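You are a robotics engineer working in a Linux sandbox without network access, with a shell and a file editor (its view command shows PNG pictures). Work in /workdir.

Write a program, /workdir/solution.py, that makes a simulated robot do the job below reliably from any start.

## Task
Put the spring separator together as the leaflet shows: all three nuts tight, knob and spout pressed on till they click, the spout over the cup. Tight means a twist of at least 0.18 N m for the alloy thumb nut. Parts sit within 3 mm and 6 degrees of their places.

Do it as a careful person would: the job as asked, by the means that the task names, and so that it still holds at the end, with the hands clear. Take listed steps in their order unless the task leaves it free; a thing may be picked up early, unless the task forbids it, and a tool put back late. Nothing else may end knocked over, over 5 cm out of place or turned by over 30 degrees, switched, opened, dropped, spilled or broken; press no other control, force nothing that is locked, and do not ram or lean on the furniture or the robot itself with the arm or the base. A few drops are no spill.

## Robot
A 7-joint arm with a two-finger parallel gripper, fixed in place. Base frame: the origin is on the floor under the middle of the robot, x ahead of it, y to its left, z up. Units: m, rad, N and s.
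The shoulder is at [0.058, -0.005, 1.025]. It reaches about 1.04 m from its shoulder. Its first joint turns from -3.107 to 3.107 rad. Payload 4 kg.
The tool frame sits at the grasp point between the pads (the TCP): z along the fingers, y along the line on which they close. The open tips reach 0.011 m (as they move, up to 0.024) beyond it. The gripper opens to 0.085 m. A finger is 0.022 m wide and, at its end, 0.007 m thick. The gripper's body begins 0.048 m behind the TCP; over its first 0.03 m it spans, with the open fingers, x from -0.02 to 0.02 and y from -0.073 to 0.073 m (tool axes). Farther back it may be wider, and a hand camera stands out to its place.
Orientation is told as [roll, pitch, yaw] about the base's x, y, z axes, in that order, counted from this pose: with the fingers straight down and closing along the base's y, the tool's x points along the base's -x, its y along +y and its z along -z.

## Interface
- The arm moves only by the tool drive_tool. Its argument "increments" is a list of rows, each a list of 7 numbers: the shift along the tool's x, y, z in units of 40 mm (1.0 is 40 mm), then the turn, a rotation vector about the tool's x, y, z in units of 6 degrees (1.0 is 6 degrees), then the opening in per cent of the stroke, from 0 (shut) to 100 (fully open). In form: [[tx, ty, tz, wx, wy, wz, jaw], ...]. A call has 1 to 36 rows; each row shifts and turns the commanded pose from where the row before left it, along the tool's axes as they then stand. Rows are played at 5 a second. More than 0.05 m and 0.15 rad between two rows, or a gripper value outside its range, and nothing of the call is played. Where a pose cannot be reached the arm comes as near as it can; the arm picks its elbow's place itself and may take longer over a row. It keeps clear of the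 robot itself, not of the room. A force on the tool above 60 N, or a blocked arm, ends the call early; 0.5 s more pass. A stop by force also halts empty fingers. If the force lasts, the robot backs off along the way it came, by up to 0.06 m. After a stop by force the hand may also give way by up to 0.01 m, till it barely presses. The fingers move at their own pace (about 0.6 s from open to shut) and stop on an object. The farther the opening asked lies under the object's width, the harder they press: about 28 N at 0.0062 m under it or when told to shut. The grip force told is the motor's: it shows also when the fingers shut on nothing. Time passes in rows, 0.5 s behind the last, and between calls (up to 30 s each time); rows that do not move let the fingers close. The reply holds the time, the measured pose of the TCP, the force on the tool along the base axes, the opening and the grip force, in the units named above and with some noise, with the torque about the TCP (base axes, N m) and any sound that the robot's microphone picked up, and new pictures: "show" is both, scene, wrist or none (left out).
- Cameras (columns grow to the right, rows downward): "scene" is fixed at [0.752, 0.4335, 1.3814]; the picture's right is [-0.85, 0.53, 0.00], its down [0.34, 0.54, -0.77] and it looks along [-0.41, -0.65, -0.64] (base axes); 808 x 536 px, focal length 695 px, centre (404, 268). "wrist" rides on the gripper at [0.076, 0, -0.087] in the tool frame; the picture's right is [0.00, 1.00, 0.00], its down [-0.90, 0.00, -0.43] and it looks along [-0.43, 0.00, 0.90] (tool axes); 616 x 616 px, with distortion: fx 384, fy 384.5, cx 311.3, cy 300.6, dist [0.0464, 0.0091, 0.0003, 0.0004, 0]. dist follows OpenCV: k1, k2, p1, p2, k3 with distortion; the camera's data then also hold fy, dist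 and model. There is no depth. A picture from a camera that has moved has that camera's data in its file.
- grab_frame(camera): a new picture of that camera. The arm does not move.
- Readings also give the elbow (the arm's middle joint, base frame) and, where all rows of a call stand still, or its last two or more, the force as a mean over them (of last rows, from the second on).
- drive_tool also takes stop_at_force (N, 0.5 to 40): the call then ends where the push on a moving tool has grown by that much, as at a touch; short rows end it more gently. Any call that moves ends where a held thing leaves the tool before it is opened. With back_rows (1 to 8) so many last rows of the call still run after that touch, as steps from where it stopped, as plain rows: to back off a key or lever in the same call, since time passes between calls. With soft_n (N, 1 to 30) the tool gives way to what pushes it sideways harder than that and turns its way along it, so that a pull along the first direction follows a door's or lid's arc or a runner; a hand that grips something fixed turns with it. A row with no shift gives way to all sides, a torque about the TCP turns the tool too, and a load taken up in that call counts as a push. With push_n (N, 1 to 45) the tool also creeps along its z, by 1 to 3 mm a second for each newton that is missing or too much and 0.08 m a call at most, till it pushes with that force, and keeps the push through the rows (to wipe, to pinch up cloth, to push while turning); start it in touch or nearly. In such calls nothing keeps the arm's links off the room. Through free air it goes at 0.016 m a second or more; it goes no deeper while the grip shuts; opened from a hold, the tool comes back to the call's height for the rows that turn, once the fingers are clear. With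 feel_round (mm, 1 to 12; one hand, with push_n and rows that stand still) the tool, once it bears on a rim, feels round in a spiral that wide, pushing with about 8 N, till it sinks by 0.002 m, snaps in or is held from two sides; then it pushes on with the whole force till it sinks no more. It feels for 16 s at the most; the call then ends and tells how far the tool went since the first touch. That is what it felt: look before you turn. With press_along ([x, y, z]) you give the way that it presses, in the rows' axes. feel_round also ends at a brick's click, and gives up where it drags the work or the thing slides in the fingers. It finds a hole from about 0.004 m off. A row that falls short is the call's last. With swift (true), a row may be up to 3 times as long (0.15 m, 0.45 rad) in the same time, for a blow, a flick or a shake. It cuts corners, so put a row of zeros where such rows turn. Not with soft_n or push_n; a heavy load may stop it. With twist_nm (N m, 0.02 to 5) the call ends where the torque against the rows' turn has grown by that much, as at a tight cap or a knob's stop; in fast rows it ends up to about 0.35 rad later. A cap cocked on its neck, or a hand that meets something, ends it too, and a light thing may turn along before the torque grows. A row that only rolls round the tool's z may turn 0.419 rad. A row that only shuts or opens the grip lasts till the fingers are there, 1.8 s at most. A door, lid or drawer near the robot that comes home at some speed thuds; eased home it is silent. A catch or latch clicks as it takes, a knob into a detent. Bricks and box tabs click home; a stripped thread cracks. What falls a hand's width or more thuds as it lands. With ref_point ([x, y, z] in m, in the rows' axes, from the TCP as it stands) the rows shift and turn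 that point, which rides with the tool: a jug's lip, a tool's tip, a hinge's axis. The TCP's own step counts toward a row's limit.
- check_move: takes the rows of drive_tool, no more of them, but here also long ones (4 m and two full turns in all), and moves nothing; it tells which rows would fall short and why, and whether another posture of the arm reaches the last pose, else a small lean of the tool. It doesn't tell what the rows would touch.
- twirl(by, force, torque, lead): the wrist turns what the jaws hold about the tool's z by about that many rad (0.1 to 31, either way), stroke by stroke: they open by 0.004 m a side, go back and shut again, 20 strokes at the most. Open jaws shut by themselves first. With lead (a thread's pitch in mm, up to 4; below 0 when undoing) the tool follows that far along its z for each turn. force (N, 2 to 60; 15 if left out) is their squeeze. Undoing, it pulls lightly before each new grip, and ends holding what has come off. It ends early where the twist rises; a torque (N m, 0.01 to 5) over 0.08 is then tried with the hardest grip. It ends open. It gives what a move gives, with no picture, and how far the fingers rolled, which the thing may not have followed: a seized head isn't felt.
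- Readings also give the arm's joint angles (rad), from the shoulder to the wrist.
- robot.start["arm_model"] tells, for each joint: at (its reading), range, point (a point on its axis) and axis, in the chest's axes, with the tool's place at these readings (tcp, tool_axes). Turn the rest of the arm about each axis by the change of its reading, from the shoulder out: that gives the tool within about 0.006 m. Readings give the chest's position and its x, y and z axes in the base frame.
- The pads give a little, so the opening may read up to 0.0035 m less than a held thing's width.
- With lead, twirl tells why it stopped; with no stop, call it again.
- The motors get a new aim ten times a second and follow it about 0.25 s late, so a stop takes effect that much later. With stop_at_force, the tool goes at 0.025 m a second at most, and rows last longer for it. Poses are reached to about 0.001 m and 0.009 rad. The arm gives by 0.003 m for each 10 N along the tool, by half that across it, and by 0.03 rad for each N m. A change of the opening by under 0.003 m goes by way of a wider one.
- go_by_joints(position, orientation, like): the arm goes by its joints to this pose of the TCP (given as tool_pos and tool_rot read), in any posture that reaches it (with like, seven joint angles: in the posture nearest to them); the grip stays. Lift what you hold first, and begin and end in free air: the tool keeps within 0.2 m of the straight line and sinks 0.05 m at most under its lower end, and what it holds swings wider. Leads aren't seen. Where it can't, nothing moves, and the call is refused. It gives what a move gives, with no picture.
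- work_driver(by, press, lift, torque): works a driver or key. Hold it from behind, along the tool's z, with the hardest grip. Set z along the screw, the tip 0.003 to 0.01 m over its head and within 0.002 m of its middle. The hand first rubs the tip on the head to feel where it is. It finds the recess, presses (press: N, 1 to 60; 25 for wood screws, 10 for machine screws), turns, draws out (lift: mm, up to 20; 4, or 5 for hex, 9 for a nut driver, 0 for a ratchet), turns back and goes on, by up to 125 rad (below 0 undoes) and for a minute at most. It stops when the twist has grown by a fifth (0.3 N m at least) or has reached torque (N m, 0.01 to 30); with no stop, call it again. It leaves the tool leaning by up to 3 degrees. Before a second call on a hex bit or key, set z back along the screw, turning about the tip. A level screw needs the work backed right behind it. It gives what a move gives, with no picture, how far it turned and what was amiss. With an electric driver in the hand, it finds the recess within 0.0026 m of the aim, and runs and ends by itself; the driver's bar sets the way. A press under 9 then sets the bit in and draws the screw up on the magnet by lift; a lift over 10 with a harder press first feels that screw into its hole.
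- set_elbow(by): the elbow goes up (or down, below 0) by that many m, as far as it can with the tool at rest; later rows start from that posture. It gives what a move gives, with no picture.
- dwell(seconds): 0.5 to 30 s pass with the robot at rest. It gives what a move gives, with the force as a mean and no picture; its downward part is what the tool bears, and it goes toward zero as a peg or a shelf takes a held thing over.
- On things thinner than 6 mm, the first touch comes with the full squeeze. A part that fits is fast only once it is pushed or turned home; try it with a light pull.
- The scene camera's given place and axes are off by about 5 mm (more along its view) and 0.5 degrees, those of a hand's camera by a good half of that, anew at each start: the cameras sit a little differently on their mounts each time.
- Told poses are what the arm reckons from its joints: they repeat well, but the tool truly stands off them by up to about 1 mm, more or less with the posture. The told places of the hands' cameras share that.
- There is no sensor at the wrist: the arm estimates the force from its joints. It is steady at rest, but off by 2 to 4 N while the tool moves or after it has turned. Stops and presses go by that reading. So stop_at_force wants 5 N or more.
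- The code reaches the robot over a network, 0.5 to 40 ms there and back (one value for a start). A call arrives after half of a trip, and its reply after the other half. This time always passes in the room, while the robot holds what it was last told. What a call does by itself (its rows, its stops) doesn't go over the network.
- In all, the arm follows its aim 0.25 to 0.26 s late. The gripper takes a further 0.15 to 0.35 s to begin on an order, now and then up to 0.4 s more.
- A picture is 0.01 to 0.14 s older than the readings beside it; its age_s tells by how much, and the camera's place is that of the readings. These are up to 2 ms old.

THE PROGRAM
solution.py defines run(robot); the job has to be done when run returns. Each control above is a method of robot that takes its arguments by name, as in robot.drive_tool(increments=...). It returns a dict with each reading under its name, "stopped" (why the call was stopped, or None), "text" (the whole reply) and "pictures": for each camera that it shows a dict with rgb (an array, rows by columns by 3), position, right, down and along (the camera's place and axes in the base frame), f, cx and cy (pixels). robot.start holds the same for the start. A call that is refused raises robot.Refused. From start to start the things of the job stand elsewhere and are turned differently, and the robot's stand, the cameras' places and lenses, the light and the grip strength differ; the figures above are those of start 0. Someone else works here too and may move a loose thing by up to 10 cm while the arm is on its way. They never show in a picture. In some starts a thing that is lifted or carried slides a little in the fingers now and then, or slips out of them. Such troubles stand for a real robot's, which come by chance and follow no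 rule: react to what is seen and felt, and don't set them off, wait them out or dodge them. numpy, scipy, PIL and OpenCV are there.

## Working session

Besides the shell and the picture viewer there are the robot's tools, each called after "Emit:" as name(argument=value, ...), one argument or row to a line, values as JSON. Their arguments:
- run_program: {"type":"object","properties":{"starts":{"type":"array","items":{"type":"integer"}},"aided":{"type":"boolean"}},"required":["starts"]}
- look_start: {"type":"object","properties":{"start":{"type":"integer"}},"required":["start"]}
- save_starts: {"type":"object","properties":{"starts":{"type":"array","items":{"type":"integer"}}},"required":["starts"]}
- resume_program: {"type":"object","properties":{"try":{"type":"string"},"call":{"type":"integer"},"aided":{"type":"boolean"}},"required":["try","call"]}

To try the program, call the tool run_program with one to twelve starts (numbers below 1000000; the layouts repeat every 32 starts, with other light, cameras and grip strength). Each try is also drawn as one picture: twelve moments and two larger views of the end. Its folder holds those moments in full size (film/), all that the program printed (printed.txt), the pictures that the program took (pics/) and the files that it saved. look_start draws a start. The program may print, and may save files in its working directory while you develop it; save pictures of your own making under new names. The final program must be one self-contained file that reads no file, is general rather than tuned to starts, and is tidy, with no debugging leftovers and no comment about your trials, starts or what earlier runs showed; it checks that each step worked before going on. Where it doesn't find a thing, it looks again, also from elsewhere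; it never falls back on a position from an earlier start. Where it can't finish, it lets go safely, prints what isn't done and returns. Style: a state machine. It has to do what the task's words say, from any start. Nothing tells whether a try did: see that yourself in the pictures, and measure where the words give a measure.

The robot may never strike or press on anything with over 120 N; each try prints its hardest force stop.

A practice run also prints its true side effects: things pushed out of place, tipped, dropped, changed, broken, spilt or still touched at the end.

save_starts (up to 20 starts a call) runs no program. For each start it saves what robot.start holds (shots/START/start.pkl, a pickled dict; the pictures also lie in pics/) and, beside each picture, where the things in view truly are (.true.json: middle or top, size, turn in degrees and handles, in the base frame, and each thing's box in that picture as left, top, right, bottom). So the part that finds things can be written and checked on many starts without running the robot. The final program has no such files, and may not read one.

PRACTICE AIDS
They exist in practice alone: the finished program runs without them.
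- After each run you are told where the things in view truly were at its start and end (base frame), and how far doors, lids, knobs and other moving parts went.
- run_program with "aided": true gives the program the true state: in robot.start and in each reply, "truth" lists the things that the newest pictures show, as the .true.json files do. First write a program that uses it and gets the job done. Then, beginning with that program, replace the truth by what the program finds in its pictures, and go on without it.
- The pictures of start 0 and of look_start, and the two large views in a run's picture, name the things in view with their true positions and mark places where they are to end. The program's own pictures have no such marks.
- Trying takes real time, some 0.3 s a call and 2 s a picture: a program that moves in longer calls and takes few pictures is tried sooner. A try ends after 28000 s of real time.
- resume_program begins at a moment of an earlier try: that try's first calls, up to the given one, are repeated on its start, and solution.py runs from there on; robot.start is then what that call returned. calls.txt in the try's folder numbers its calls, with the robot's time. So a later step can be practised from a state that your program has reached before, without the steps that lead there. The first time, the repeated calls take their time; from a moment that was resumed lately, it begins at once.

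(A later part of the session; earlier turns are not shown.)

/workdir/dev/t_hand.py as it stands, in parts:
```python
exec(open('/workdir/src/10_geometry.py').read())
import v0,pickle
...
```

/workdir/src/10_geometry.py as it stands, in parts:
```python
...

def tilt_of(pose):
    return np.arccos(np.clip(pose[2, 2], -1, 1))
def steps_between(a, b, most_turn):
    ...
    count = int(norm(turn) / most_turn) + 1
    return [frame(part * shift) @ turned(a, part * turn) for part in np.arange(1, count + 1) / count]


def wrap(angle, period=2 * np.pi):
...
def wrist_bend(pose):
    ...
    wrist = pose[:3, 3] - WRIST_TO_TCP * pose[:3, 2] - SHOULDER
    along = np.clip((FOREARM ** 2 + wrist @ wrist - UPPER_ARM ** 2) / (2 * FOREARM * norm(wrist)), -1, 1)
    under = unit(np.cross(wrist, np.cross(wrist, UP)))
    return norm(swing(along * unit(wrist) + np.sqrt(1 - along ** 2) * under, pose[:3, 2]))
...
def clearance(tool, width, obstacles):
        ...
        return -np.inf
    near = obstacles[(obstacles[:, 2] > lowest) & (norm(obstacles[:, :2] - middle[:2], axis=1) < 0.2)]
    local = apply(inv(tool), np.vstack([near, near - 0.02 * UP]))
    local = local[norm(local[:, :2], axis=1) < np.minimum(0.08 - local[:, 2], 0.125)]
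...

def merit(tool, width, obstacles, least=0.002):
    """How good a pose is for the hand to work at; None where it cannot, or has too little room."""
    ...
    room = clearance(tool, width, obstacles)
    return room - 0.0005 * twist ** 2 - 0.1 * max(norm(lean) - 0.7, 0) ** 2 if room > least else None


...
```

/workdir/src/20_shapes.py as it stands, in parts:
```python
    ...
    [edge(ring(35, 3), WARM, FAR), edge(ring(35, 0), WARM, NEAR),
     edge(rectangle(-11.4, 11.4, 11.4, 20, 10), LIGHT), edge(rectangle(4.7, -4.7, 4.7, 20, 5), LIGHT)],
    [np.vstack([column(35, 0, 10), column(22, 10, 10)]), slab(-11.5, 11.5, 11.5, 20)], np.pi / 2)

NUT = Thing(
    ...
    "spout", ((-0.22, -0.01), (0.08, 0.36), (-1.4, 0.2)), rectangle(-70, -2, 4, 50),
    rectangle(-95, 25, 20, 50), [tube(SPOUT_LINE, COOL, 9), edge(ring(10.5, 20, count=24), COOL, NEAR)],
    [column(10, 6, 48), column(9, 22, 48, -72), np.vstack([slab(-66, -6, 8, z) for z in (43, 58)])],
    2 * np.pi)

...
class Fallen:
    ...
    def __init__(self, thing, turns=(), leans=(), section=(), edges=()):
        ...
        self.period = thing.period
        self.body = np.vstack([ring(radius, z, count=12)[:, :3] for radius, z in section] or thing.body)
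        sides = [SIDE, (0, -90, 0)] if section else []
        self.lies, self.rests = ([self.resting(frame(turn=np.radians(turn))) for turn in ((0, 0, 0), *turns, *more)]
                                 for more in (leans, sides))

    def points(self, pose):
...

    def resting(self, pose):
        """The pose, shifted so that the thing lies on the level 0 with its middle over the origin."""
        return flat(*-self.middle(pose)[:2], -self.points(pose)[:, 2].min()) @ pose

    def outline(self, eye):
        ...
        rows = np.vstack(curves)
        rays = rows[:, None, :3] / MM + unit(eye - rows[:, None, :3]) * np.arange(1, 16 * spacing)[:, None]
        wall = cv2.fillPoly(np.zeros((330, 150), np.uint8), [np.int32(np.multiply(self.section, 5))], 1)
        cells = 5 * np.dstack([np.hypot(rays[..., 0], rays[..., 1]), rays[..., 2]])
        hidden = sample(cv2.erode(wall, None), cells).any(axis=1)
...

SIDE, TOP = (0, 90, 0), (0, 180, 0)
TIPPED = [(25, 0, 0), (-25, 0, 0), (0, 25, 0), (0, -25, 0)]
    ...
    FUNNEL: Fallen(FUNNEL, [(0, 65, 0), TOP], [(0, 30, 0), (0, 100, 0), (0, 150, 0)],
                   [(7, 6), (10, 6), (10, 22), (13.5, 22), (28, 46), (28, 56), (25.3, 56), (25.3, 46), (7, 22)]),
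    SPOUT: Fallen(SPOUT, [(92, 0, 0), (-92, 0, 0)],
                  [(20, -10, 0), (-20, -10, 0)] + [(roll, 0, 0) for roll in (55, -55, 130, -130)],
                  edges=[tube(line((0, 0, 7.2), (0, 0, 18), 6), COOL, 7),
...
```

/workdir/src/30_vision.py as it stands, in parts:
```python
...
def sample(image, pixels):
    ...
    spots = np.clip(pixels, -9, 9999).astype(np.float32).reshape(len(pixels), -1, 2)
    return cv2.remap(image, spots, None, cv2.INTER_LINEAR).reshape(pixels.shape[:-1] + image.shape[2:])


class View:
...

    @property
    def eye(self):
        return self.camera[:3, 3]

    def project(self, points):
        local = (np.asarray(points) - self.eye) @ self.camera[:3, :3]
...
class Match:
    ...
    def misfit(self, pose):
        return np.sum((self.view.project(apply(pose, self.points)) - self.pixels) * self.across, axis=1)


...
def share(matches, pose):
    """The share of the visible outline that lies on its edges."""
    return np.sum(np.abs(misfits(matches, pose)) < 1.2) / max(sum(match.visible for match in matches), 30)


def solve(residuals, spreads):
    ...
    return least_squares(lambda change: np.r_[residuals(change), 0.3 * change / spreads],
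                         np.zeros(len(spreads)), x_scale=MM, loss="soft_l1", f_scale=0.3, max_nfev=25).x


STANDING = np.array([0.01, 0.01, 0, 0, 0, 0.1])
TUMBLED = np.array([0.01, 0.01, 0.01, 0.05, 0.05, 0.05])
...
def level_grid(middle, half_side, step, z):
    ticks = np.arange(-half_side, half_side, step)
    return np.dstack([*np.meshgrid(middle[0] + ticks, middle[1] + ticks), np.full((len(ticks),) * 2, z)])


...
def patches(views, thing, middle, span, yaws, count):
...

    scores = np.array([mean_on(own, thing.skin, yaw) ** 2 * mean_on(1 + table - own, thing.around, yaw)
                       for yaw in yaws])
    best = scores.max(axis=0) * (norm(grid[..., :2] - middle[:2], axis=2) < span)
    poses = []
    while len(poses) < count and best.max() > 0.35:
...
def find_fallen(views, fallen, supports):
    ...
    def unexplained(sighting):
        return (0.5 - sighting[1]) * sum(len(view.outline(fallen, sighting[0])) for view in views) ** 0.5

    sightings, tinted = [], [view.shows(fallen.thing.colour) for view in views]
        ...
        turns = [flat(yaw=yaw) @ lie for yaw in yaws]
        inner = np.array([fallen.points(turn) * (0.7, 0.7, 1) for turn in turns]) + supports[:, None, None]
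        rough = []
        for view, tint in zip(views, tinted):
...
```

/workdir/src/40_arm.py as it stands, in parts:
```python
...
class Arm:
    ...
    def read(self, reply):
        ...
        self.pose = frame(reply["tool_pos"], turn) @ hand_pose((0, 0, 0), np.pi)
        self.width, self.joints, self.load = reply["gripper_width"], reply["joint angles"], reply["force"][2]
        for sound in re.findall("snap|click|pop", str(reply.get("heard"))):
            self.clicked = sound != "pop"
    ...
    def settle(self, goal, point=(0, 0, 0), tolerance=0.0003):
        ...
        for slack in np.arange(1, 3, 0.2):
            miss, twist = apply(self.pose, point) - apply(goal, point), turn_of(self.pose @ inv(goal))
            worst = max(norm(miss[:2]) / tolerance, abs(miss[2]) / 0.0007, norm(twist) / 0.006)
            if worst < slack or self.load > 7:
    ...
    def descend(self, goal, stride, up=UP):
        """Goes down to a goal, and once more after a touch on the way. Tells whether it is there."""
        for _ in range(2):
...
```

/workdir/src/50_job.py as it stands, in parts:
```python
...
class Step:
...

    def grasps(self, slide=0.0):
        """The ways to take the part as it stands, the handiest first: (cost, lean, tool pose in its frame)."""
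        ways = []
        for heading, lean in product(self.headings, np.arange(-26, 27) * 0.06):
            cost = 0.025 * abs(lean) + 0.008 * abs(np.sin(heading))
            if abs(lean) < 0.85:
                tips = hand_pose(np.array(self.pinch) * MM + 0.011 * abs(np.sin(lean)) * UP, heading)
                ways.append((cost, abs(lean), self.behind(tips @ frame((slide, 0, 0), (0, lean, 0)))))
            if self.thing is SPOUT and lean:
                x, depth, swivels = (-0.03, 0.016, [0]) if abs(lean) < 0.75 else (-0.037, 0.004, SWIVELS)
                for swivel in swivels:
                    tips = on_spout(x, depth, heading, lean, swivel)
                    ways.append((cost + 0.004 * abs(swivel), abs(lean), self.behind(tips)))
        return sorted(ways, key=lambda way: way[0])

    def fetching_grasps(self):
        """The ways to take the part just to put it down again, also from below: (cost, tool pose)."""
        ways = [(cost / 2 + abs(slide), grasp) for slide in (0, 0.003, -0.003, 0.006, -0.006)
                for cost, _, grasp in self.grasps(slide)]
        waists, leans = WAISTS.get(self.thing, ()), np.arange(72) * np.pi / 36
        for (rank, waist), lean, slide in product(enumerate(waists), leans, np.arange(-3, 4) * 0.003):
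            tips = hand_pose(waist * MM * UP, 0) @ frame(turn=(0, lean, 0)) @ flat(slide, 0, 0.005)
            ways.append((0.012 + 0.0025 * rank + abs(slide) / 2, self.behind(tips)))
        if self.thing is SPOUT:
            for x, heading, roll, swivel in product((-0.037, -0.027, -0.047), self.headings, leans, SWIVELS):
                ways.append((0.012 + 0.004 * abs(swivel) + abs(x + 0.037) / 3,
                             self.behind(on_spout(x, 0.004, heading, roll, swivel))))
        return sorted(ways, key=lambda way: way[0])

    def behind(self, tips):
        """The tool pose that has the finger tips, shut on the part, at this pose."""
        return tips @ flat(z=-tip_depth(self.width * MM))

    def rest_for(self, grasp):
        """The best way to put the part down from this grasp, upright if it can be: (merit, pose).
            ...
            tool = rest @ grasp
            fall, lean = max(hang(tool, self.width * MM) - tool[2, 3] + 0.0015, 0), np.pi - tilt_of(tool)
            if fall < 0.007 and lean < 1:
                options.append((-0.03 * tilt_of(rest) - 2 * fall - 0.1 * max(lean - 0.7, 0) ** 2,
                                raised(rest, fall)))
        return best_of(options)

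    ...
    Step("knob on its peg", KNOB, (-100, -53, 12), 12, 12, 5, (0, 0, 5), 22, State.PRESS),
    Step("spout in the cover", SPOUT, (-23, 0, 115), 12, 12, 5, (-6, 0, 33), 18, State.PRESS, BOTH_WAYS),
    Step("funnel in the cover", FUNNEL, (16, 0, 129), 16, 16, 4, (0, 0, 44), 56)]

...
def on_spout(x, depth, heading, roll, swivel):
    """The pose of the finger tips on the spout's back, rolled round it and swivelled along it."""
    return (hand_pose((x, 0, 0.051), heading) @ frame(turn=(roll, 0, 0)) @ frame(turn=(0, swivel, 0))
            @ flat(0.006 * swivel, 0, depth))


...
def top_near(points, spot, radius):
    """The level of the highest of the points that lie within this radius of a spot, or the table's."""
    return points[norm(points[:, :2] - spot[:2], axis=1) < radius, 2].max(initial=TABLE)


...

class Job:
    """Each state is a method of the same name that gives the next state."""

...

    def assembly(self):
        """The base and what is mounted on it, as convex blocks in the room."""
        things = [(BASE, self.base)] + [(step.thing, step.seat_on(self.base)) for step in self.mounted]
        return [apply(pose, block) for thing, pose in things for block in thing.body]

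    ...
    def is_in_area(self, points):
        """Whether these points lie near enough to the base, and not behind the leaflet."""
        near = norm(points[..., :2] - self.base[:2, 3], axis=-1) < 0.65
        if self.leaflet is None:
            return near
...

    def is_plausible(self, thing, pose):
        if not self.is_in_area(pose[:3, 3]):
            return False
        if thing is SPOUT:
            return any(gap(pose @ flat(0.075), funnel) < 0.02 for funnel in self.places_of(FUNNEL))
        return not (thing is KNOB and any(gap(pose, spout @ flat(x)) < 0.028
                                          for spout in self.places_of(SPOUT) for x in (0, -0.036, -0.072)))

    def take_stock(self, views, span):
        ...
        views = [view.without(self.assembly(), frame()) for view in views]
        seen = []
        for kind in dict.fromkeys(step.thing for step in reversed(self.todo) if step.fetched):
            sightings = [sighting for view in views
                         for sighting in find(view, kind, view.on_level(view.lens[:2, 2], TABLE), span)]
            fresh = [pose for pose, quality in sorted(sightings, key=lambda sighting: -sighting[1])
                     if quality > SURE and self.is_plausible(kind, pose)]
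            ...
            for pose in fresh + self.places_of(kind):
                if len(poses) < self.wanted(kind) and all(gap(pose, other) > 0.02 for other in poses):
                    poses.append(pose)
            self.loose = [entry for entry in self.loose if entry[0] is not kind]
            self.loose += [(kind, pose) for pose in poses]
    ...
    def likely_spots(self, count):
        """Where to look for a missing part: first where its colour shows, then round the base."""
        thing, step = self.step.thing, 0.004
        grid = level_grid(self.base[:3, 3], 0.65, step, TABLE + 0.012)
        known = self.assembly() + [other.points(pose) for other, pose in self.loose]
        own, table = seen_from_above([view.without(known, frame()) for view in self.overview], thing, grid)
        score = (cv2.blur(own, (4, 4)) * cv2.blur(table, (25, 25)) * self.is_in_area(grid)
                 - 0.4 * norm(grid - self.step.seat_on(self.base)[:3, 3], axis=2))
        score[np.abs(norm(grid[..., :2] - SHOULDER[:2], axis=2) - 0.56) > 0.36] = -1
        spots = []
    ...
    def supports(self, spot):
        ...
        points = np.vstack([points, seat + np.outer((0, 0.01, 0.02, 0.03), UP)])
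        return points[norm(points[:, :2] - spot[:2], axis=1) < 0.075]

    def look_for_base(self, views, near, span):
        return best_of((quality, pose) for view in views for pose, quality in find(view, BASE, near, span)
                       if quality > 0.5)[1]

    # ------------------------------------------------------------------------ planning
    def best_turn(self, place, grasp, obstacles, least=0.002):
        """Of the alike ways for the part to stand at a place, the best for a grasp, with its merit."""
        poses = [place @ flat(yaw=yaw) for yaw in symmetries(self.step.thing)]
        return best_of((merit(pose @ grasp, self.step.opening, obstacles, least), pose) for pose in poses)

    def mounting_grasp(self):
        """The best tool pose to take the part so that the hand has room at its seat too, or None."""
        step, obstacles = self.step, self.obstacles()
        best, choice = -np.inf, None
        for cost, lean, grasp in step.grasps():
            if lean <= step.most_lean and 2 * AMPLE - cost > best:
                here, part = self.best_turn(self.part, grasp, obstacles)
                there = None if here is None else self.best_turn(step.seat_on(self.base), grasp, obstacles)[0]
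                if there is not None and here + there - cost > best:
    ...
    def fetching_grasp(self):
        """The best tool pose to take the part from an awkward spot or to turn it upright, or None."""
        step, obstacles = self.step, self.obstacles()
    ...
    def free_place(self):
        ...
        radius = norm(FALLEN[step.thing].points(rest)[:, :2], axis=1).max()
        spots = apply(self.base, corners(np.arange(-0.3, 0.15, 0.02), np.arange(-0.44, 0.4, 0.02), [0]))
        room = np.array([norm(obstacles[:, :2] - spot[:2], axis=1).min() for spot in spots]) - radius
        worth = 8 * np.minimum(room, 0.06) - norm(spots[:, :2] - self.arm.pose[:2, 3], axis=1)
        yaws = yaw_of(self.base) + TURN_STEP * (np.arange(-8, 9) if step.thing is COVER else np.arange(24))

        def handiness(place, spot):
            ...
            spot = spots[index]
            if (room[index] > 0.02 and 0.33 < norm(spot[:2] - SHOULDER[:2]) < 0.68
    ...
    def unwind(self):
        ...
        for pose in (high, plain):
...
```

```bash
cd /workdir && cp -r src src_bak022 && cat > /tmp/e.py <<'EOF'
exec(open('dev/sub.py').read())
sub('src/10_geometry.py', [
("""    return [frame(part * shift) @ turned(a, part * turn) for part in np.arange(1, count + 1) / count]
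""","""    return [frame(part * shift) @ turned(a, part * turn)
            for part in np.arange(1, count + 1) / count]
"""),
("""    along = np.clip((FOREARM ** 2 + wrist @ wrist - UPPER_ARM ** 2) / (2 * FOREARM * norm(wrist)), -1, 1)
""","""    span = norm(wrist)
    along = np.clip((FOREARM ** 2 + span ** 2 - UPPER_ARM ** 2) / (2 * FOREARM * span), -1, 1)
"""),
("""    near = obstacles[(obstacles[:, 2] > lowest) & (norm(obstacles[:, :2] - middle[:2], axis=1) < 0.2)]
""","""    near = obstacles[(obstacles[:, 2] > lowest) & (distances(obstacles, middle) < 0.2)]
"""),
("""    return room - 0.0005 * twist ** 2 - 0.1 * max(norm(lean) - 0.7, 0) ** 2 if room > least else None
""","""    return room - 0.0005 * twist ** 2 - lean_cost(norm(lean)) if room > least else None
"""),
("""def merit(tool,""",'''def lean_cost(lean):
    return 0.1 * max(lean - 0.7, 0) ** 2


def merit(tool,'''),
("""def tilt_of(pose):""",'''def distances(points, spot):
    """The level distances of these points from a spot."""
    return norm(points[..., :2] - spot[:2], axis=-1)


def tilt_of(pose):'''),
])
sub('src/20_shapes.py', [
("""     edge(rectangle(-11.4, 11.4, 11.4, 20, 10), LIGHT), edge(rectangle(4.7, -4.7, 4.7, 20, 5), LIGHT)],
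""","""     edge(rectangle(-11.4, 11.4, 11.4, 20, 10), LIGHT),
     edge(rectangle(4.7, -4.7, 4.7, 20, 5), LIGHT)],
"""),
("""    rectangle(-95, 25, 20, 50), [tube(SPOUT_LINE, COOL, 9), edge(ring(10.5, 20, count=24), COOL, NEAR)],
""","""    rectangle(-95, 25, 20, 50),
    [tube(SPOUT_LINE, COOL, 9), edge(ring(10.5, 20, count=24), COOL, NEAR)],
"""),
("""        self.body = np.vstack([ring(radius, z, count=12)[:, :3] for radius, z in section] or thing.body)
        sides = [SIDE, (0, -90, 0)] if section else []
        self.lies, self.rests = ([self.resting(frame(turn=np.radians(turn))) for turn in ((0, 0, 0), *turns, *more)]
                                 for more in (leans, sides))
""","""        rims = [ring(radius, z, count=12)[:, :3] for radius, z in section]
        self.body = np.vstack(rims or thing.body)
        sides = [SIDE, OTHER_SIDE] if section else []
        self.lies = [self.resting(turn) for turn in (UPRIGHT, *turns, *leans)]
        self.rests = [self.resting(turn) for turn in (UPRIGHT, *turns, *sides)]
"""),
('''    def resting(self, pose):
        """The pose, shifted so that the thing lies on the level 0 with its middle over the origin."""
''','''    def resting(self, turn):
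        """The pose in which it lies, so turned, on the level 0 with its middle over the origin."""
        pose = frame(turn=np.radians(turn))
'''),
("""        rays = rows[:, None, :3] / MM + unit(eye - rows[:, None, :3]) * np.arange(1, 16 * spacing)[:, None]
        wall = cv2.fillPoly(np.zeros((330, 150), np.uint8), [np.int32(np.multiply(self.section, 5))], 1)
""","""        starts = rows[:, None, :3]
        rays = starts / MM + unit(eye - starts) * np.arange(1, 16 * spacing)[:, None]
        wall = np.zeros((330, 150), np.uint8)
        cv2.fillPoly(wall, [np.int32(np.multiply(self.section, 5))], 1)
"""),
("""SIDE, TOP = (0, 90, 0), (0, 180, 0)""","""UPRIGHT, SIDE, OTHER_SIDE, TOP = (0, 0, 0), (0, 90, 0), (0, -90, 0), (0, 180, 0)"""),
("""                   [(7, 6), (10, 6), (10, 22), (13.5, 22), (28, 46), (28, 56), (25.3, 56), (25.3, 46), (7, 22)]),
""","""                   [(7, 6), (10, 6), (10, 22), (13.5, 22), (28, 46), (28, 56), (25.3, 56),
                    (25.3, 46), (7, 22)]),
"""),
])
sub('src/30_vision.py', [
("""    return cv2.remap(image, spots, None, cv2.INTER_LINEAR).reshape(pixels.shape[:-1] + image.shape[2:])
""","""    values = cv2.remap(image, spots, None, cv2.INTER_LINEAR)
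    return values.reshape(pixels.shape[:-1] + image.shape[2:])
"""),
("""        return np.sum((self.view.project(apply(pose, self.points)) - self.pixels) * self.across, axis=1)
""","""        misses = self.view.project(apply(pose, self.points)) - self.pixels
        return np.sum(misses * self.across, axis=1)
"""),
("""    return np.sum(np.abs(misfits(matches, pose)) < 1.2) / max(sum(match.visible for match in matches), 30)
""","""    visible = sum(match.visible for match in matches)
    return np.sum(np.abs(misfits(matches, pose)) < 1.2) / max(visible, 30)
"""),
("""                         np.zeros(len(spreads)), x_scale=MM, loss="soft_l1", f_scale=0.3, max_nfev=25).x
""","""                         np.zeros(len(spreads)), x_scale=MM, loss="soft_l1", f_scale=0.3,
                         max_nfev=25).x
"""),
("""STANDING = np.array""","""# How far a thing may shift along, and turn about, three axes.
STANDING = np.array"""),
("""    return np.dstack([*np.meshgrid(middle[0] + ticks, middle[1] + ticks), np.full((len(ticks),) * 2, z)])
""","""    xs, ys = np.meshgrid(middle[0] + ticks, middle[1] + ticks)
    return np.dstack([xs, ys, np.full_like(xs, z)])
"""),
("""    scores = np.array([mean_on(own, thing.skin, yaw) ** 2 * mean_on(1 + table - own, thing.around, yaw)
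                       for yaw in yaws])
    best = scores.max(axis=0) * (norm(grid[..., :2] - middle[:2], axis=2) < span)
""","""    scores = np.array([mean_on(own, thing.skin, yaw) ** 2
                       * mean_on(1 + table - own, thing.around, yaw) for yaw in yaws])
    best = scores.max(axis=0) * (distances(grid, middle) < span)
"""),
("""        return (0.5 - sighting[1]) * sum(len(view.outline(fallen, sighting[0])) for view in views) ** 0.5
""","""        pose, quality = sighting
        return (0.5 - quality) * sum(len(view.outline(fallen, pose)) for view in views) ** 0.5
"""),
("""        inner = np.array([fallen.points(turn) * (0.7, 0.7, 1) for turn in turns]) + supports[:, None, None]
""","""        inner = supports[:, None, None] + [fallen.points(turn) * (0.7, 0.7, 1) for turn in turns]
"""),
])
sub('src/40_arm.py', [
("""        self.width, self.joints, self.load = reply["gripper_width"], reply["joint angles"], reply["force"][2]
""","""        self.width, self.joints = reply["gripper_width"], reply["joint angles"]
        self.load = reply["force"][2]
"""),
("""            miss, twist = apply(self.pose, point) - apply(goal, point), turn_of(self.pose @ inv(goal))
""","""            miss = apply(self.pose, point) - apply(goal, point)
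            twist = turn_of(self.pose @ inv(goal))
"""),
("Goes down to a goal, and once more after a touch on the way. Tells whether it is there.","Goes down to a goal, and once more after a touch. Tells whether it is there."),
])
sub('src/50_job.py', [
(('    def grasps(self, slide=0.0):','    def behind(self, tips):'),'''    def grasps(self, slide=0.0):
        """The ways to take the part as it stands, the handiest first.
        Each is (cost, lean, tool pose in the part's frame)."""
        ways = []
        for heading, lean in product(self.headings, np.arange(-26, 27) * 0.06):
            cost = 0.025 * abs(lean) + 0.008 * abs(np.sin(heading))
            if abs(lean) < 0.85:
                pinch = np.array(self.pinch) * MM + 0.011 * abs(np.sin(lean)) * UP
                tips = hand_pose(pinch, heading) @ frame((slide, 0, 0), (0, lean, 0))
                ways.append((cost, abs(lean), self.behind(tips)))
            if self.thing is SPOUT and lean:
                steep = abs(lean) < 0.75
                x, depth = (-0.03, 0.016) if steep else (-0.037, 0.004)
                for swivel in SWIVELS[:1] if steep else SWIVELS:
                    tips = on_spout(x, depth, heading, lean, swivel)
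                    ways.append((cost + 0.004 * abs(swivel), abs(lean), self.behind(tips)))
        return sorted(ways, key=lambda way: way[0])

    def fetching_grasps(self):
        """The ways to take the part just to put it down, also from below: (cost, tool pose)."""
        ways = [(cost / 2 + abs(slide), grasp) for slide in (0, 0.003, -0.003, 0.006, -0.006)
                for cost, _, grasp in self.grasps(slide)]
        waists = enumerate(WAISTS.get(self.thing, ()))
        leans, slides = np.arange(72) * np.pi / 36, np.arange(-3, 4) * 0.003
        for (rank, waist), lean, slide in product(waists, leans, slides):
            tips = hand_pose(waist * MM * UP, 0) @ frame(turn=(0, lean, 0)) @ flat(slide, 0, 0.005)
            ways.append((0.012 + 0.0025 * rank + abs(slide) / 2, self.behind(tips)))
        shifts = (0, 0.01, -0.01) if self.thing is SPOUT else ()
        for shift, heading, roll, swivel in product(shifts, self.headings, leans, SWIVELS):
            tips = on_spout(shift - 0.037, 0.004, heading, roll, swivel)
            ways.append((0.012 + 0.004 * abs(swivel) + abs(shift) / 3, self.behind(tips)))
        return sorted(ways, key=lambda way: way[0])

'''),
("""            fall, lean = max(hang(tool, self.width * MM) - tool[2, 3] + 0.0015, 0), np.pi - tilt_of(tool)
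            if fall < 0.007 and lean < 1:
                options.append((-0.03 * tilt_of(rest) - 2 * fall - 0.1 * max(lean - 0.7, 0) ** 2,
                                raised(rest, fall)))
""","""            fall = max(hang(tool, self.width * MM) - tool[2, 3] + 0.0015, 0)
            lean = np.pi - tilt_of(tool)
            if fall < 0.007 and lean < 1:
                cost = 0.03 * tilt_of(rest) + 2 * fall + lean_cost(lean)
                options.append((-cost, raised(rest, fall)))
"""),
("""(-6, 0, 33), 18, State.PRESS, BOTH_WAYS),""","""(-6, 0, 33), 18, State.PRESS,
         headings=BOTH_WAYS),"""),
("""    return (hand_pose((x, 0, 0.051), heading) @ frame(turn=(roll, 0, 0)) @ frame(turn=(0, swivel, 0))
            @ flat(0.006 * swivel, 0, depth))
""","""    return (hand_pose((x, 0, 0.051), heading) @ frame(turn=(roll, 0, 0))
            @ frame(turn=(0, swivel, 0)) @ flat(0.006 * swivel, 0, depth))
"""),
('''    """The level of the highest of the points that lie within this radius of a spot, or the table's."""
    return points[norm(points[:, :2] - spot[:2], axis=1) < radius, 2].max(initial=TABLE)
''','''    """The level of the highest of the points within this radius of a spot, or the table's."""
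    return points[distances(points, spot) < radius, 2].max(initial=TABLE)
'''),
('''    def assembly(self):
        """The base and what is mounted on it, as convex blocks in the room."""
        things = [(BASE, self.base)] + [(step.thing, step.seat_on(self.base)) for step in self.mounted]
''','''    def mounted_parts(self):
        return [(step.thing, step.seat_on(self.base)) for step in self.mounted]

    def assembly(self):
        """The base and what is mounted on it, as convex blocks in the room."""
        things = [(BASE, self.base)] + self.mounted_parts()
'''),
("""        near = norm(points[..., :2] - self.base[:2, 3], axis=-1) < 0.65
""","""        near = distances(points, self.base[:3, 3]) < 0.65
"""),
("""    def is_plausible(self, thing, pose):
""",'''    def is_plausible(self, thing, pose):
        """Rules out look-alikes: the spout shares its holder with the funnel, and is no knob."""
'''),
("""        return not (thing is KNOB and any(gap(pose, spout @ flat(x)) < 0.028
                                          for spout in self.places_of(SPOUT) for x in (0, -0.036, -0.072)))
""","""        spout = [place @ flat(x) for place in self.places_of(SPOUT) for x in (0, -0.036, -0.072)]
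        return not (thing is KNOB and any(gap(pose, piece) < 0.028 for piece in spout))
"""),
("""            sightings = [sighting for view in views
                         for sighting in find(view, kind, view.on_level(view.lens[:2, 2], TABLE), span)]
""","""            sightings = [sighting for view, middle in zip(views, middles)
                         for sighting in find(view, kind, middle, span)]
"""),
("""        seen = []
""","""        middles = [view.on_level(view.lens[:2, 2], TABLE) for view in views]
        seen = []
"""),
("""                if len(poses) < self.wanted(kind) and all(gap(pose, other) > 0.02 for other in poses):
                    poses.append(pose)
""","""                if all(gap(pose, other) > 0.02 for other in poses):
                    poses.append(pose)
            poses = poses[:self.wanted(kind)]
"""),
("""        thing, step = self.step.thing, 0.004
        grid = level_grid(self.base[:3, 3], 0.65, step, TABLE + 0.012)
""","""        grid = level_grid(self.base[:3, 3], 0.65, 0.004, TABLE + 0.012)
"""),
("""        own, table = seen_from_above([view.without(known, frame()) for view in self.overview], thing, grid)
""","""        views = [view.without(known, frame()) for view in self.overview]
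        own, table = seen_from_above(views, self.step.thing, grid)
"""),
("""norm(grid[..., :2] - SHOULDER[:2], axis=2)""","""distances(grid, SHOULDER)"""),
("""        return points[norm(points[:, :2] - spot[:2], axis=1) < 0.075]

    def look_for_base(self, views, near, span):
        return best_of((quality, pose) for view in views for pose, quality in find(view, BASE, near, span)
                       if quality > 0.5)[1]
""","""        return points[distances(points, spot) < 0.075]
"""),
("""class Job:
""",'''def look_for_base(views, near, span):
    """The base's pose as these views show it best, or None."""
    sightings = [sighting for view in views for sighting in find(view, BASE, near, span)]
    return best_of((quality, pose) for pose, quality in sightings if quality > 0.5)[1]


class Job:
'''),
("self.base = self.look_for_base(","self.base = look_for_base("),
('''        """Of the alike ways for the part to stand at a place, the best for a grasp, with its merit."""
        poses = [place @ flat(yaw=yaw) for yaw in symmetries(self.step.thing)]
        return best_of((merit(pose @ grasp, self.step.opening, obstacles, least), pose) for pose in poses)
''','''        """Of the part's alike poses at a place, the best for a grasp: (merit, pose)."""
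        poses = [place @ flat(yaw=yaw) for yaw in symmetries(self.step.thing)]
        return best_of((merit(pose @ grasp, self.step.opening, obstacles, least), pose)
                       for pose in poses)
'''),
('''        """The best tool pose to take the part so that the hand has room at its seat too, or None."""
        step, obstacles = self.step, self.obstacles()
''','''        """The best tool pose to take the part with room for the hand at its seat too, or None."""
        step, obstacles, seat = self.step, self.obstacles(), self.step.seat_on(self.base)
'''),
("self.best_turn(step.seat_on(self.base), grasp, obstacles)[0]","self.best_turn(seat, grasp, obstacles)[0]"),
("The best tool pose to take the part from an awkward spot or to turn it upright, or None.","The best tool pose to take the part from an awkward spot or turn it upright, or None."),
("""        spots = apply(self.base, corners(np.arange(-0.3, 0.15, 0.02), np.arange(-0.44, 0.4, 0.02), [0]))
        room = np.array([norm(obstacles[:, :2] - spot[:2], axis=1).min() for spot in spots]) - radius
        worth = 8 * np.minimum(room, 0.06) - norm(spots[:, :2] - self.arm.pose[:2, 3], axis=1)
        yaws = yaw_of(self.base) + TURN_STEP * (np.arange(-8, 9) if step.thing is COVER else np.arange(24))
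""","""        grid = corners(np.arange(-0.3, 0.15, 0.02), np.arange(-0.44, 0.4, 0.02), [0])
        spots = apply(self.base, grid)
        room = np.array([distances(obstacles, spot).min() for spot in spots]) - radius
        worth = 8 * np.minimum(room, 0.06) - distances(spots, self.arm.pose[:3, 3])
        turns = np.arange(-8, 9) if step.thing is COVER else np.arange(24)
        yaws = yaw_of(self.base) + TURN_STEP * turns
"""),
("0.33 < norm(spot[:2] - SHOULDER[:2]) < 0.68","0.33 < distances(spot, SHOULDER) < 0.68"),
("""        plain = hand_pose(SHOULDER + 0.5 * unit((high[:3, 3] - SHOULDER) * (1, 1, 0)) + 0.1 * UP, bearing(high[:3, 3]))
        for pose in (high, plain):
            with suppress(self.robot.Refused):
                return arm.jump(pose)
""","""        heading = bearing(high[:3, 3])
        plain = hand_pose(apply(flat(*SHOULDER, heading), (0.5, 0, 0.1)), heading)
        for pose in (high, plain):
            with suppress(self.robot.Refused):
                arm.jump(pose)
                return
"""),
("""        return self.arm.jaw == 0 and abs(self.arm.width / MM - self.step.width) < min(4, self.step.width / 2)
""","""        width = self.step.width * MM
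        return self.arm.jaw == 0 and abs(self.arm.width - width) < min(0.004, width / 2)
"""),
("""        eye, middle = (self.arm.pose @ self.arm.mount)[:3, 3], self.step.thing.points(part).mean(axis=0)
        obstacles = self.obstacles()
        return any(top_near(obstacles, point, 0.012) > point[2] for point in np.linspace(middle, eye, 14))
""","""        eye, obstacles = (self.arm.pose @ self.arm.mount)[:3, 3], self.obstacles()
        sight = np.linspace(self.step.thing.points(part).mean(axis=0), eye, 14)
        return any(top_near(obstacles, point, 0.012) > point[2] for point in sight)
"""),
("""        pose, quality = fit([view], self.step.thing, place, STANDING / 10, reaches=(4, 2), any_tone=True)
""","""        thing = self.step.thing
        pose, quality = fit([view], thing, place, STANDING / 10, reaches=(4, 2), any_tone=True)
"""),
("""        for goal in (first, hand_pose(spot + 0.12 * UP, bearing(spot) + twist - np.copysign(0.8, twist))):
            self.travel(goal) if goal is not first or gap(goal, arm.pose) > 0.045 else arm.move(goal)
""","""        second = hand_pose(spot + 0.12 * UP, bearing(spot) + twist - np.copysign(0.8, twist))
        for goal in (first, second):
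            go = arm.move if goal is first and gap(goal, arm.pose) <= 0.045 else self.travel
            go(goal)
"""),
("""        over = (*spot[:2], max(TABLE + 0.1 + 0.8 * thing.radius, top_near(self.obstacles(), spot, 0.1) + 0.06))
        arm.jaw = STROKE
        for twist in (-1.9, 0, 1.9):
            pose = hand_pose(over, bearing(over) + twist)
            arm.move(pose) if views else self.travel(pose)
            views.append(arm.look())
        others = self.places_of(thing) + [step.seat_on(self.base) for step in self.mounted if step.thing is thing]
""","""        level = max(TABLE + 0.1 + 0.8 * thing.radius, top_near(self.obstacles(), spot, 0.1) + 0.06)
        arm.jaw = STROKE
        for twist in (-1.9, 0, 1.9):
            go = arm.move if views else self.travel
            go(hand_pose((*spot[:2], level), bearing(spot) + twist))
            views.append(arm.look())
        others = [pose for kind, pose in self.loose + self.mounted_parts() if kind is thing]
"""),
("""        fits = [fit([view], thing, slide, SLIDING, pinch, (5, 3, 2), any_tone=True) for slide in slides]
        quality, pose = best_of((agreed - 1.5 * norm(turn_of(pose @ inv(part))), pose) for pose, agreed in fits)
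""","""        fits = [fit([view], thing, slide, SLIDING, pinch, (5, 3, 2), any_tone=True)
                for slide in slides]
        quality, pose = best_of((agreed - 1.5 * norm(turn_of(pose @ inv(part))), pose)
                                for pose, agreed in fits)
"""),
("""            off_end = -np.clip(arm.joints[6], -0.8, 0.8)
            arm.follow([hand_pose(middle, yaw_of(arm.pose) + turn) for turn in np.linspace(0, off_end, 8)])
""","""            headings = yaw_of(arm.pose) - np.linspace(0, np.clip(arm.joints[6], -0.8, 0.8), 8)
            arm.follow([hand_pose(middle, heading) for heading in headings])
"""),
("""        around = [np.array([0.58 * np.cos(a), 0.58 * np.sin(a), TABLE]) for a in (0, 0.7, -0.7, 1.4, -1.4)]
        spots = blue_spots(arm.look_from_outside())[:2] + around
        for spot in spots:
            spot = np.array([spot[0], spot[1], TABLE])
""","""        around = [apply(flat(yaw=yaw), (0.58, 0, 0)) for yaw in (0, 0.7, -0.7, 1.4, -1.4)]
        for x, y, _ in blue_spots(arm.look_from_outside())[:2] + around:
            spot = np.array([x, y, TABLE])
"""),
("""            self.travel(pose) if len(views) in (0, 4) else arm.move(pose)
""","""            go = self.travel if len(views) in (0, 4) else arm.move
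            go(pose)
"""),
("""        rough = self.look_for_base(plain[:4], self.base[:3, 3], 0.12) if self.overview else None
        base, mount, quality = calibrate(plain, tools, self.base if rough is None else rough, arm.mount)
""","""        seen = look_for_base(plain[:4], self.base[:3, 3], 0.12) if self.overview else None
        rough = self.base if seen is None else seen
        base, mount, quality = calibrate(plain, tools, rough, arm.mount)
"""),
("""        if not self.mounted or norm(BASE.points(base) - BASE.points(self.base), axis=1).mean() > 0.0007:
            if self.seat is not None:
                self.seat, self.seat_pose = (base @ inv(self.base) @ pose for pose in (self.seat, self.seat_pose))
""","""        moved = norm(BASE.points(base) - BASE.points(self.base), axis=1).mean() > 0.0007
        if moved or not self.mounted:
            if self.seat is not None:
                change = base @ inv(self.base)
                self.seat, self.seat_pose = change @ self.seat, change @ self.seat_pose
"""),
("""        if gap(part, self.step.seat_on(self.base)) < 0.002 and part[2, 3] < TABLE + self.step.settled:
""","""        seat = self.step.seat_on(self.base)
        if gap(part, seat) < 0.002 and part[2, 3] < seat[2, 3] + self.step.rest * MM:
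"""),
("""    @property
    def settled(self):
        return (self.seat[2] + self.rest) * MM

""",""),
("""        step = self.step
        _, self.seat = self.best_turn(step.seat_on(self.base), inv(self.held), self.obstacles(), -0.002)
""","""        step, obstacles = self.step, self.obstacles()
        _, self.seat = self.best_turn(step.seat_on(self.base), inv(self.held), obstacles, -0.002)
"""),
])
EOF
cat dev/sub.py; python /tmp/e.py && ./mk.sh final && awk 'length>100{print FILENAME":"FNR": "$0}' src/*.py; python dev/unused.py; grep -n "settled\|def behind\|def fetching_grasps" src/50_job.py
```

```text
def sub(p,pairs):
    p='/workdir/'+p; s=open(p).read()
    for a,b in pairs:
        if isinstance(a,tuple):
            i=s.index(a[0]); j=s.index(a[1],i); s=s[:i]+b+s[j:]
        else:
            assert a in s,a; s=s.replace(a,b)
    open(p,'w').write(s)
unused local outline self
76:    def fetching_grasps(self):
91:    def behind(self, tips):
```

```bash
cd /workdir && cat dev/x_fault.py; ./mk.sh fast dev/x_fault.py
```

```text
CHANCE = {'collar': 0.3, 'rotor': 0.4, 'nut': 0.6, 'drum': 0.15, 'cover': 0.3, 'cup': 0.5, 'knob': 0.4, 'spout': 0.6, 'funnel': 0.5}
ORDERS = [[2, 0, 1], [8, 9], [3, 4, 10, 11]]
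_follow = Arm.follow; _carry = Job.carry; _recover = Job.recover; _S = dict(rows=None, done=set())
def _follow2(self, poses, **k):
    if _S['rows'] is not None and _TAG[0] == 'carry':
        if _S['rows'] < len(poses):
            n, _S['rows'] = _S['rows'], None
            if n: _follow(self, poses[:n])
            self.grip(_JOB[0].step.opening); self.follow([self.aim] * 10); _S['check'] = True
            ts = [t for t in self.robot.truth or [] if t['name'].split()[-1] == _JOB[0].step.thing.name]
            _w('   LANDED', [(t['centre'], t['tilt']) for t in ts])
            if any(t['centre'][2] < 0.7 for t in ts): print('OFF TABLE'); _JOB[0].held = None; _JOB[0].setbacks = PATIENCE
            raise Trouble('INJECTED DROP ' + _JOB[0].step.thing.name)
        _S['rows'] -= len(poses)
    return _follow(self, poses, **k)
def _carry2(self):
    _S['rows'] = None
    if self.step not in _S['done'] and _S['rng'].random() < CHANCE[self.step.thing.name]: _S['rows'] = int(_S['rng'].choice([0, 1, 2, 3, 4, 6, 8, 10, 12, 15, 18])) + 3 * self.is_from_holder()
    _S['done'].add(self.step); return _carry(self)
def _recover2(self):
    if self.setbacks > PATIENCE - 5 and self.held is None:
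        print('SKIP ' + self.step.label); self.arm.grip(STROKE); self.rise()
        if self.step.thing in (DRUM, COVER): return State.WITHDRAW
        pass; self.todo.pop(0); self.setbacks = 0; self.seat = None; return State.SURVEY if self.todo else State.WITHDRAW
    return _recover(self)
Arm.follow = _follow2; Job.carry = _carry2; Job.recover = _recover2
def run(robot):
    _S['rng'] = np.random.default_rng(int(robot.start['pictures']['wrist']['rgb'].sum()))
    job = _JOB[0] = Job(_Robot(robot))
    if _S['rng'].random() < LATE:
        job.todo = [STEPS[i] for i in (8, 9, 3, 4, 10, 11, 5, 6, 0, 1, 2)]
        first = Job.first_state; Job.first_state = lambda s: State.WITHDRAW if s.todo and s.step is STEPS[0] else first(s)
    job.run()
LATE = 0.3
```

Emit:
run_program(
  starts=[13,28,65,66],
  aided=true,
)

```text
start 13: the program crashed; ended at 654 s after 339 calls; force stops 0; side effects: sep nut2 is still touched; picture: runs/023_start13/film.png
truly, at the start (base frame, m): brass collar middle [0.46, 0.005, 0.735], turned -153.0 degrees; orange rotor middle [0.386, 0.308, 0.74], turned -111.0 degrees; clear drum middle [0.7, 0.42, 0.762], turned -132.0 degrees; white drum cover middle [0.5, -0.135, 0.742], turned -49.0 degrees; yellow inlet funnel middle [0.715, 0.192, 0.761], turned 84.0 degrees; red catch cup middle [0.408, 0.445, 0.761], turned -91.0 degrees; alloy thumb nut middle [0.565, 0.397, 0.737], turned -40.0 degrees; alloy thumb nut middle [0.533, 0.109, 0.737], turned -31.0 degrees; alloy thumb nut middle [0.601, 0.086, 0.737], turned -121.0 degrees; grey outlet spout middle [0.704, 0.081, 0.765], turned -6.0 degrees; black speed knob middle [0.461, 0.121, 0.739], turned -34.0 degrees; red barrel tray middle [0.665, -0.455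, 0.735], turned -90.0 degrees
truly, at the end (base frame, m): brass collar middle [0.46, 0.005, 0.735], turned -153.0 degrees; orange rotor middle [0.386, 0.308, 0.74], turned -111.0 degrees; clear drum middle [0.584, 0.24, 0.824], turned -164.0 degrees; white drum cover middle [0.585, 0.241, 0.869], turned -90.0 degrees; yellow inlet funnel middle [0.601, 0.241, 0.89], turned 105.0 degrees; red catch cup middle [0.49, 0.239, 0.773], turned -119.0 degrees; alloy thumb nut middle [0.565, 0.397, 0.737], turned -40.0 degrees; alloy thumb nut middle [0.533, 0.109, 0.737], turned -31.0 degrees; alloy thumb nut middle [0.585, 0.301, 0.882], turned -47.0 degrees; grey outlet spout middle [0.526, 0.241, 0.88], turned -90.0 degrees; black speed knob middle [0.485, 0.187, 0.752], turned 11.0 degrees; blue separator base middle [0.547, 0.24, 0.803], turned -90.0 degrees; funnel and spout holder middle [0.704, 0.123, 0.739], turned -95.0 degrees; spring separator leaflet middle [0.885, 0.218, 0.863], turned -93.0 degrees
Traceback (most recent call last):
  File "solution.py", line 1831, in run
    job.run()
    ~~~~~~~^^
  File "solution.py", line 1127, in run
    state = getattr(self, state.name.lower())()
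  File "solution.py", line 1781, in g
    held = self.held; _TAG[0] = name; _w('==', name, self.todo[0].label if self.todo else '', 'call', _N[0]); r = f(self)
                                                                                                                  ~^^^^^^
  File "solution.py", line 1630, in insert
    self.put(self.seat, self.step.snug, self.step.rest)
    ~~~~~~~~^^^^^^^^^^^^^^^^^^^^^^^^^^^^^^^^^^^^^^^^^^^
  File "solution.py", line 1437, in put
    unsure = self.follow_part(view) < 0.8
             ^^^^^^^^^^^^^^^^^^^^^^^^^^^^
TypeError: '<' not supported between instances of 'NoneType' and 'float'

start 28: the program crashed; ended at 502 s after 278 calls; force stops 0; side effects: sep lid is still touched; picture: runs/023_start28/film.png
truly, at the start (base frame, m): brass collar middle [0.736, 0.395, 0.735], turned 161.0 degrees; orange rotor middle [0.497, 0.386, 0.74], turned 94.0 degrees; clear drum middle [0.621, 0.287, 0.762], turned -76.0 degrees; white drum cover middle [0.592, -0.058, 0.742], turned -112.0 degrees; yellow inlet funnel middle [0.738, 0.013, 0.761], turned 89.0 degrees; red catch cup middle [0.747, 0.268, 0.761], turned -176.0 degrees; alloy thumb nut middle [0.604, -0.227, 0.737], turned -60.0 degrees; alloy thumb nut middle [0.463, 0.157, 0.737], turned -115.0 degrees; alloy thumb nut middle [0.448, -0.037, 0.737], turned 91.0 degrees; grey outlet spout middle [0.736, -0.098, 0.765], turned -1.0 degrees; black speed knob middle [0.413, 0.045, 0.739], turned 133.0 degrees; blue separator base middle [0.598, 0.14, 0.803], turned -90.0 degrees
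truly, at the end (base frame, m): orange rotor middle [0.635, 0.14, 0.812], turned -179.0 degrees; clear drum middle [0.636, 0.14, 0.824], turned -61.0 degrees; white drum cover middle [0.635, 0.14, 0.875], turned -91.0 degrees; yellow inlet funnel middle [0.738, 0.013, 0.761], turned 89.0 degrees; red catch cup middle [0.747, 0.268, 0.761], turned -176.0 degrees; alloy thumb nut middle [0.604, -0.227, 0.737], turned -60.0 degrees; alloy thumb nut middle [0.635, 0.14, 0.836], turned -163.0 degrees; alloy thumb nut middle [0.448, -0.037, 0.737], turned 91.0 degrees; grey outlet spout middle [0.736, -0.098, 0.765], turned -1.0 degrees; black speed knob middle [0.413, 0.045, 0.739], turned 133.0 degrees; blue separator base middle [0.597, 0.14, 0.803], turned -90.0 degrees; funnel and spout holder middle [0.737, -0.057, 0.739], turned -91.0 degrees; spring separator leaflet middle [0.928, 0.171, 0.863], turned -102.0 degrees
Traceback (most recent call last):
  File "solution.py", line 1831, in run
    job.run()
    ~~~~~~~^^
  File "solution.py", line 1127, in run
    state = getattr(self, state.name.lower())()
  File "solution.py", line 1781, in g
    held = self.held; _TAG[0] = name; _w('==', name, self.todo[0].label if self.todo else '', 'call', _N[0]); r = f(self)
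                                                                                                                  ~^^^^^^
  File "solution.py", line 1630, in insert
    self.put(self.seat, self.step.snug, self.step.rest)
    ~~~~~~~~^^^^^^^^^^^^^^^^^^^^^^^^^^^^^^^^^^^^^^^^^^^
  File "solution.py", line 1437, in put
    unsure = self.follow_part(view) < 0.8
             ^^^^^^^^^^^^^^^^^^^^^^^^^^^^
TypeError: '<' not supported between instances of 'NoneType' and 'float'

start 65: the program crashed; ended at 404 s after 223 calls; force stops 0; side effects: sep spout is still touched; picture: runs/023_start65/film.png
truly, at the start (base frame, m): brass collar middle [0.411, 0.381, 0.735], turned -31.0 degrees; orange rotor middle [0.37, 0.197, 0.74], turned 43.0 degrees; clear drum middle [0.445, 0.468, 0.762], turned 177.0 degrees; white drum cover middle [0.498, -0.066, 0.742], turned -97.0 degrees; yellow inlet funnel middle [0.685, 0.11, 0.761], turned 90.0 degrees; red catch cup middle [0.659, 0.422, 0.761], turned 132.0 degrees; alloy thumb nut middle [0.535, 0.392, 0.737], turned 6.0 degrees; alloy thumb nut middle [0.695, 0.211, 0.737], turned -55.0 degrees; alloy thumb nut middle [0.758, -0.043, 0.737], turned -79.0 degrees; grey outlet spout middle [0.685, -0.001, 0.765], turned 0.0 degrees; black speed knob middle [0.378, 0.09, 0.739], turned 109.0 degrees; blue separator base middle [0.547, 0.24, 0.803], turned -90.0 degrees; funnel and spout holder middle [0.685, 0.04, 0.739], turned -90.0 degrees
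truly, at the end (base frame, m): clear drum middle [0.584, 0.24, 0.824], turned 160.0 degrees; white drum cover middle [0.585, 0.241, 0.869], turned -90.0 degrees; yellow inlet funnel middle [0.685, 0.11, 0.761], turned 89.0 degrees; red catch cup middle [0.897, 0.518, 0.023], turned -149.0 degrees; alloy thumb nut middle [0.535, 0.392, 0.737], turned 6.0 degrees; alloy thumb nut middle [0.695, 0.211, 0.737], turned -55.0 degrees; alloy thumb nut middle [0.758, -0.043, 0.737], turned -79.0 degrees; grey outlet spout middle [0.526, 0.242, 0.891], turned -91.0 degrees; black speed knob middle [0.485, 0.187, 0.752], turned 140.0 degrees; blue separator base middle [0.547, 0.24, 0.803], turned -90.0 degrees; funnel and spout holder middle [0.685, 0.04, 0.739], turned -90.0 degrees; spring separator leaflet middle [0.836, 0.276, 0.863], turned -92.0 degrees
Traceback (most recent call last):
  File "solution.py", line 1831, in run
    job.run()
    ~~~~~~~^^
  File "solution.py", line 1127, in run
    state = getattr(self, state.name.lower())()
  File "solution.py", line 1781, in g
    held = self.held; _TAG[0] = name; _w('==', name, self.todo[0].label if self.todo else '', 'call', _N[0]); r = f(self)
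                                                                                                                  ~^^^^^^
  File "solution.py", line 1630, in insert
    self.put(self.seat, self.step.snug, self.step.rest)
    ~~~~~~~~^^^^^^^^^^^^^^^^^^^^^^^^^^^^^^^^^^^^^^^^^^^
  File "solution.py", line 1437, in put
    unsure = self.follow_part(view) < 0.8
             ^^^^^^^^^^^^^^^^^^^^^^^^^^^^
TypeError: '<' not supported between instances of 'NoneType' and 'float'

start 66: the program crashed; ended at 267 s after 153 calls; force stops 0; side effects: sep lid is still touched; picture: runs/023_start66/film.png
truly, at the start (base frame, m): brass collar middle [0.662, 0.385, 0.735], turned 74.0 degrees; orange rotor middle [0.459, 0.343, 0.74], turned 168.0 degrees; clear drum middle [0.558, 0.384, 0.762], turned -1.0 degrees; white drum cover middle [0.648, -0.15, 0.742], turned 166.0 degrees; yellow inlet funnel middle [0.789, 0.047, 0.761], turned 93.0 degrees; red catch cup middle [0.776, 0.324, 0.761], turned -174.0 degrees; alloy thumb nut middle [0.49, 0.056, 0.737], turned -140.0 degrees; alloy thumb nut middle [0.614, 0.053, 0.737], turned -96.0 degrees; alloy thumb nut middle [0.636, 0.304, 0.737], turned 14.0 degrees; grey outlet spout middle [0.795, -0.064, 0.765], turned 3.0 degrees; black speed knob middle [0.463, -0.005, 0.739], turned -16.0 degrees
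truly, at the end (base frame, m): brass collar middle [0.662, 0.385, 0.735], turned 74.0 degrees; orange rotor middle [0.459, 0.343, 0.74], turned 168.0 degrees; clear drum middle [0.684, 0.19, 0.824], turned -1.0 degrees; white drum cover middle [0.684, 0.191, 0.875], turned -90.0 degrees; yellow inlet funnel middle [0.789, 0.047, 0.761], turned 93.0 degrees; red catch cup middle [0.591, 0.191, 0.773], turned 171.0 degrees; alloy thumb nut middle [0.49, 0.056, 0.737], turned -140.0 degrees; alloy thumb nut middle [0.614, 0.053, 0.737], turned -96.0 degrees; alloy thumb nut middle [0.636, 0.304, 0.737], turned 14.0 degrees; black speed knob middle [0.585, 0.137, 0.752], turned 51.0 degrees; blue separator base middle [0.647, 0.19, 0.803], turned -90.0 degrees; spring separator leaflet middle [0.943, 0.137, 0.863], turned -92.0 degrees; funnel and spout holder middle [0.792, -0.023, 0.739], turned -87.0 degrees
Traceback (most recent call last):
  File "solution.py", line 1831, in run
    job.run()
    ~~~~~~~^^
  File "solution.py", line 1127, in run
    state = getattr(self, state.name.lower())()
  File "solution.py", line 1781, in g
    held = self.held; _TAG[0] = name; _w('==', name, self.todo[0].label if self.todo else '', 'call', _N[0]); r = f(self)
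                                                                                                                  ~^^^^^^
  File "solution.py", line 1630, in insert
    self.put(self.seat, self.step.snug, self.step.rest)
    ~~~~~~~~^^^^^^^^^^^^^^^^^^^^^^^^^^^^^^^^^^^^^^^^^^^
  File "solution.py", line 1437, in put
    unsure = self.follow_part(view) < 0.8
             ^^^^^^^^^^^^^^^^^^^^^^^^^^^^
TypeError: '<' not supported between instances of 'NoneType' and 'float'
```

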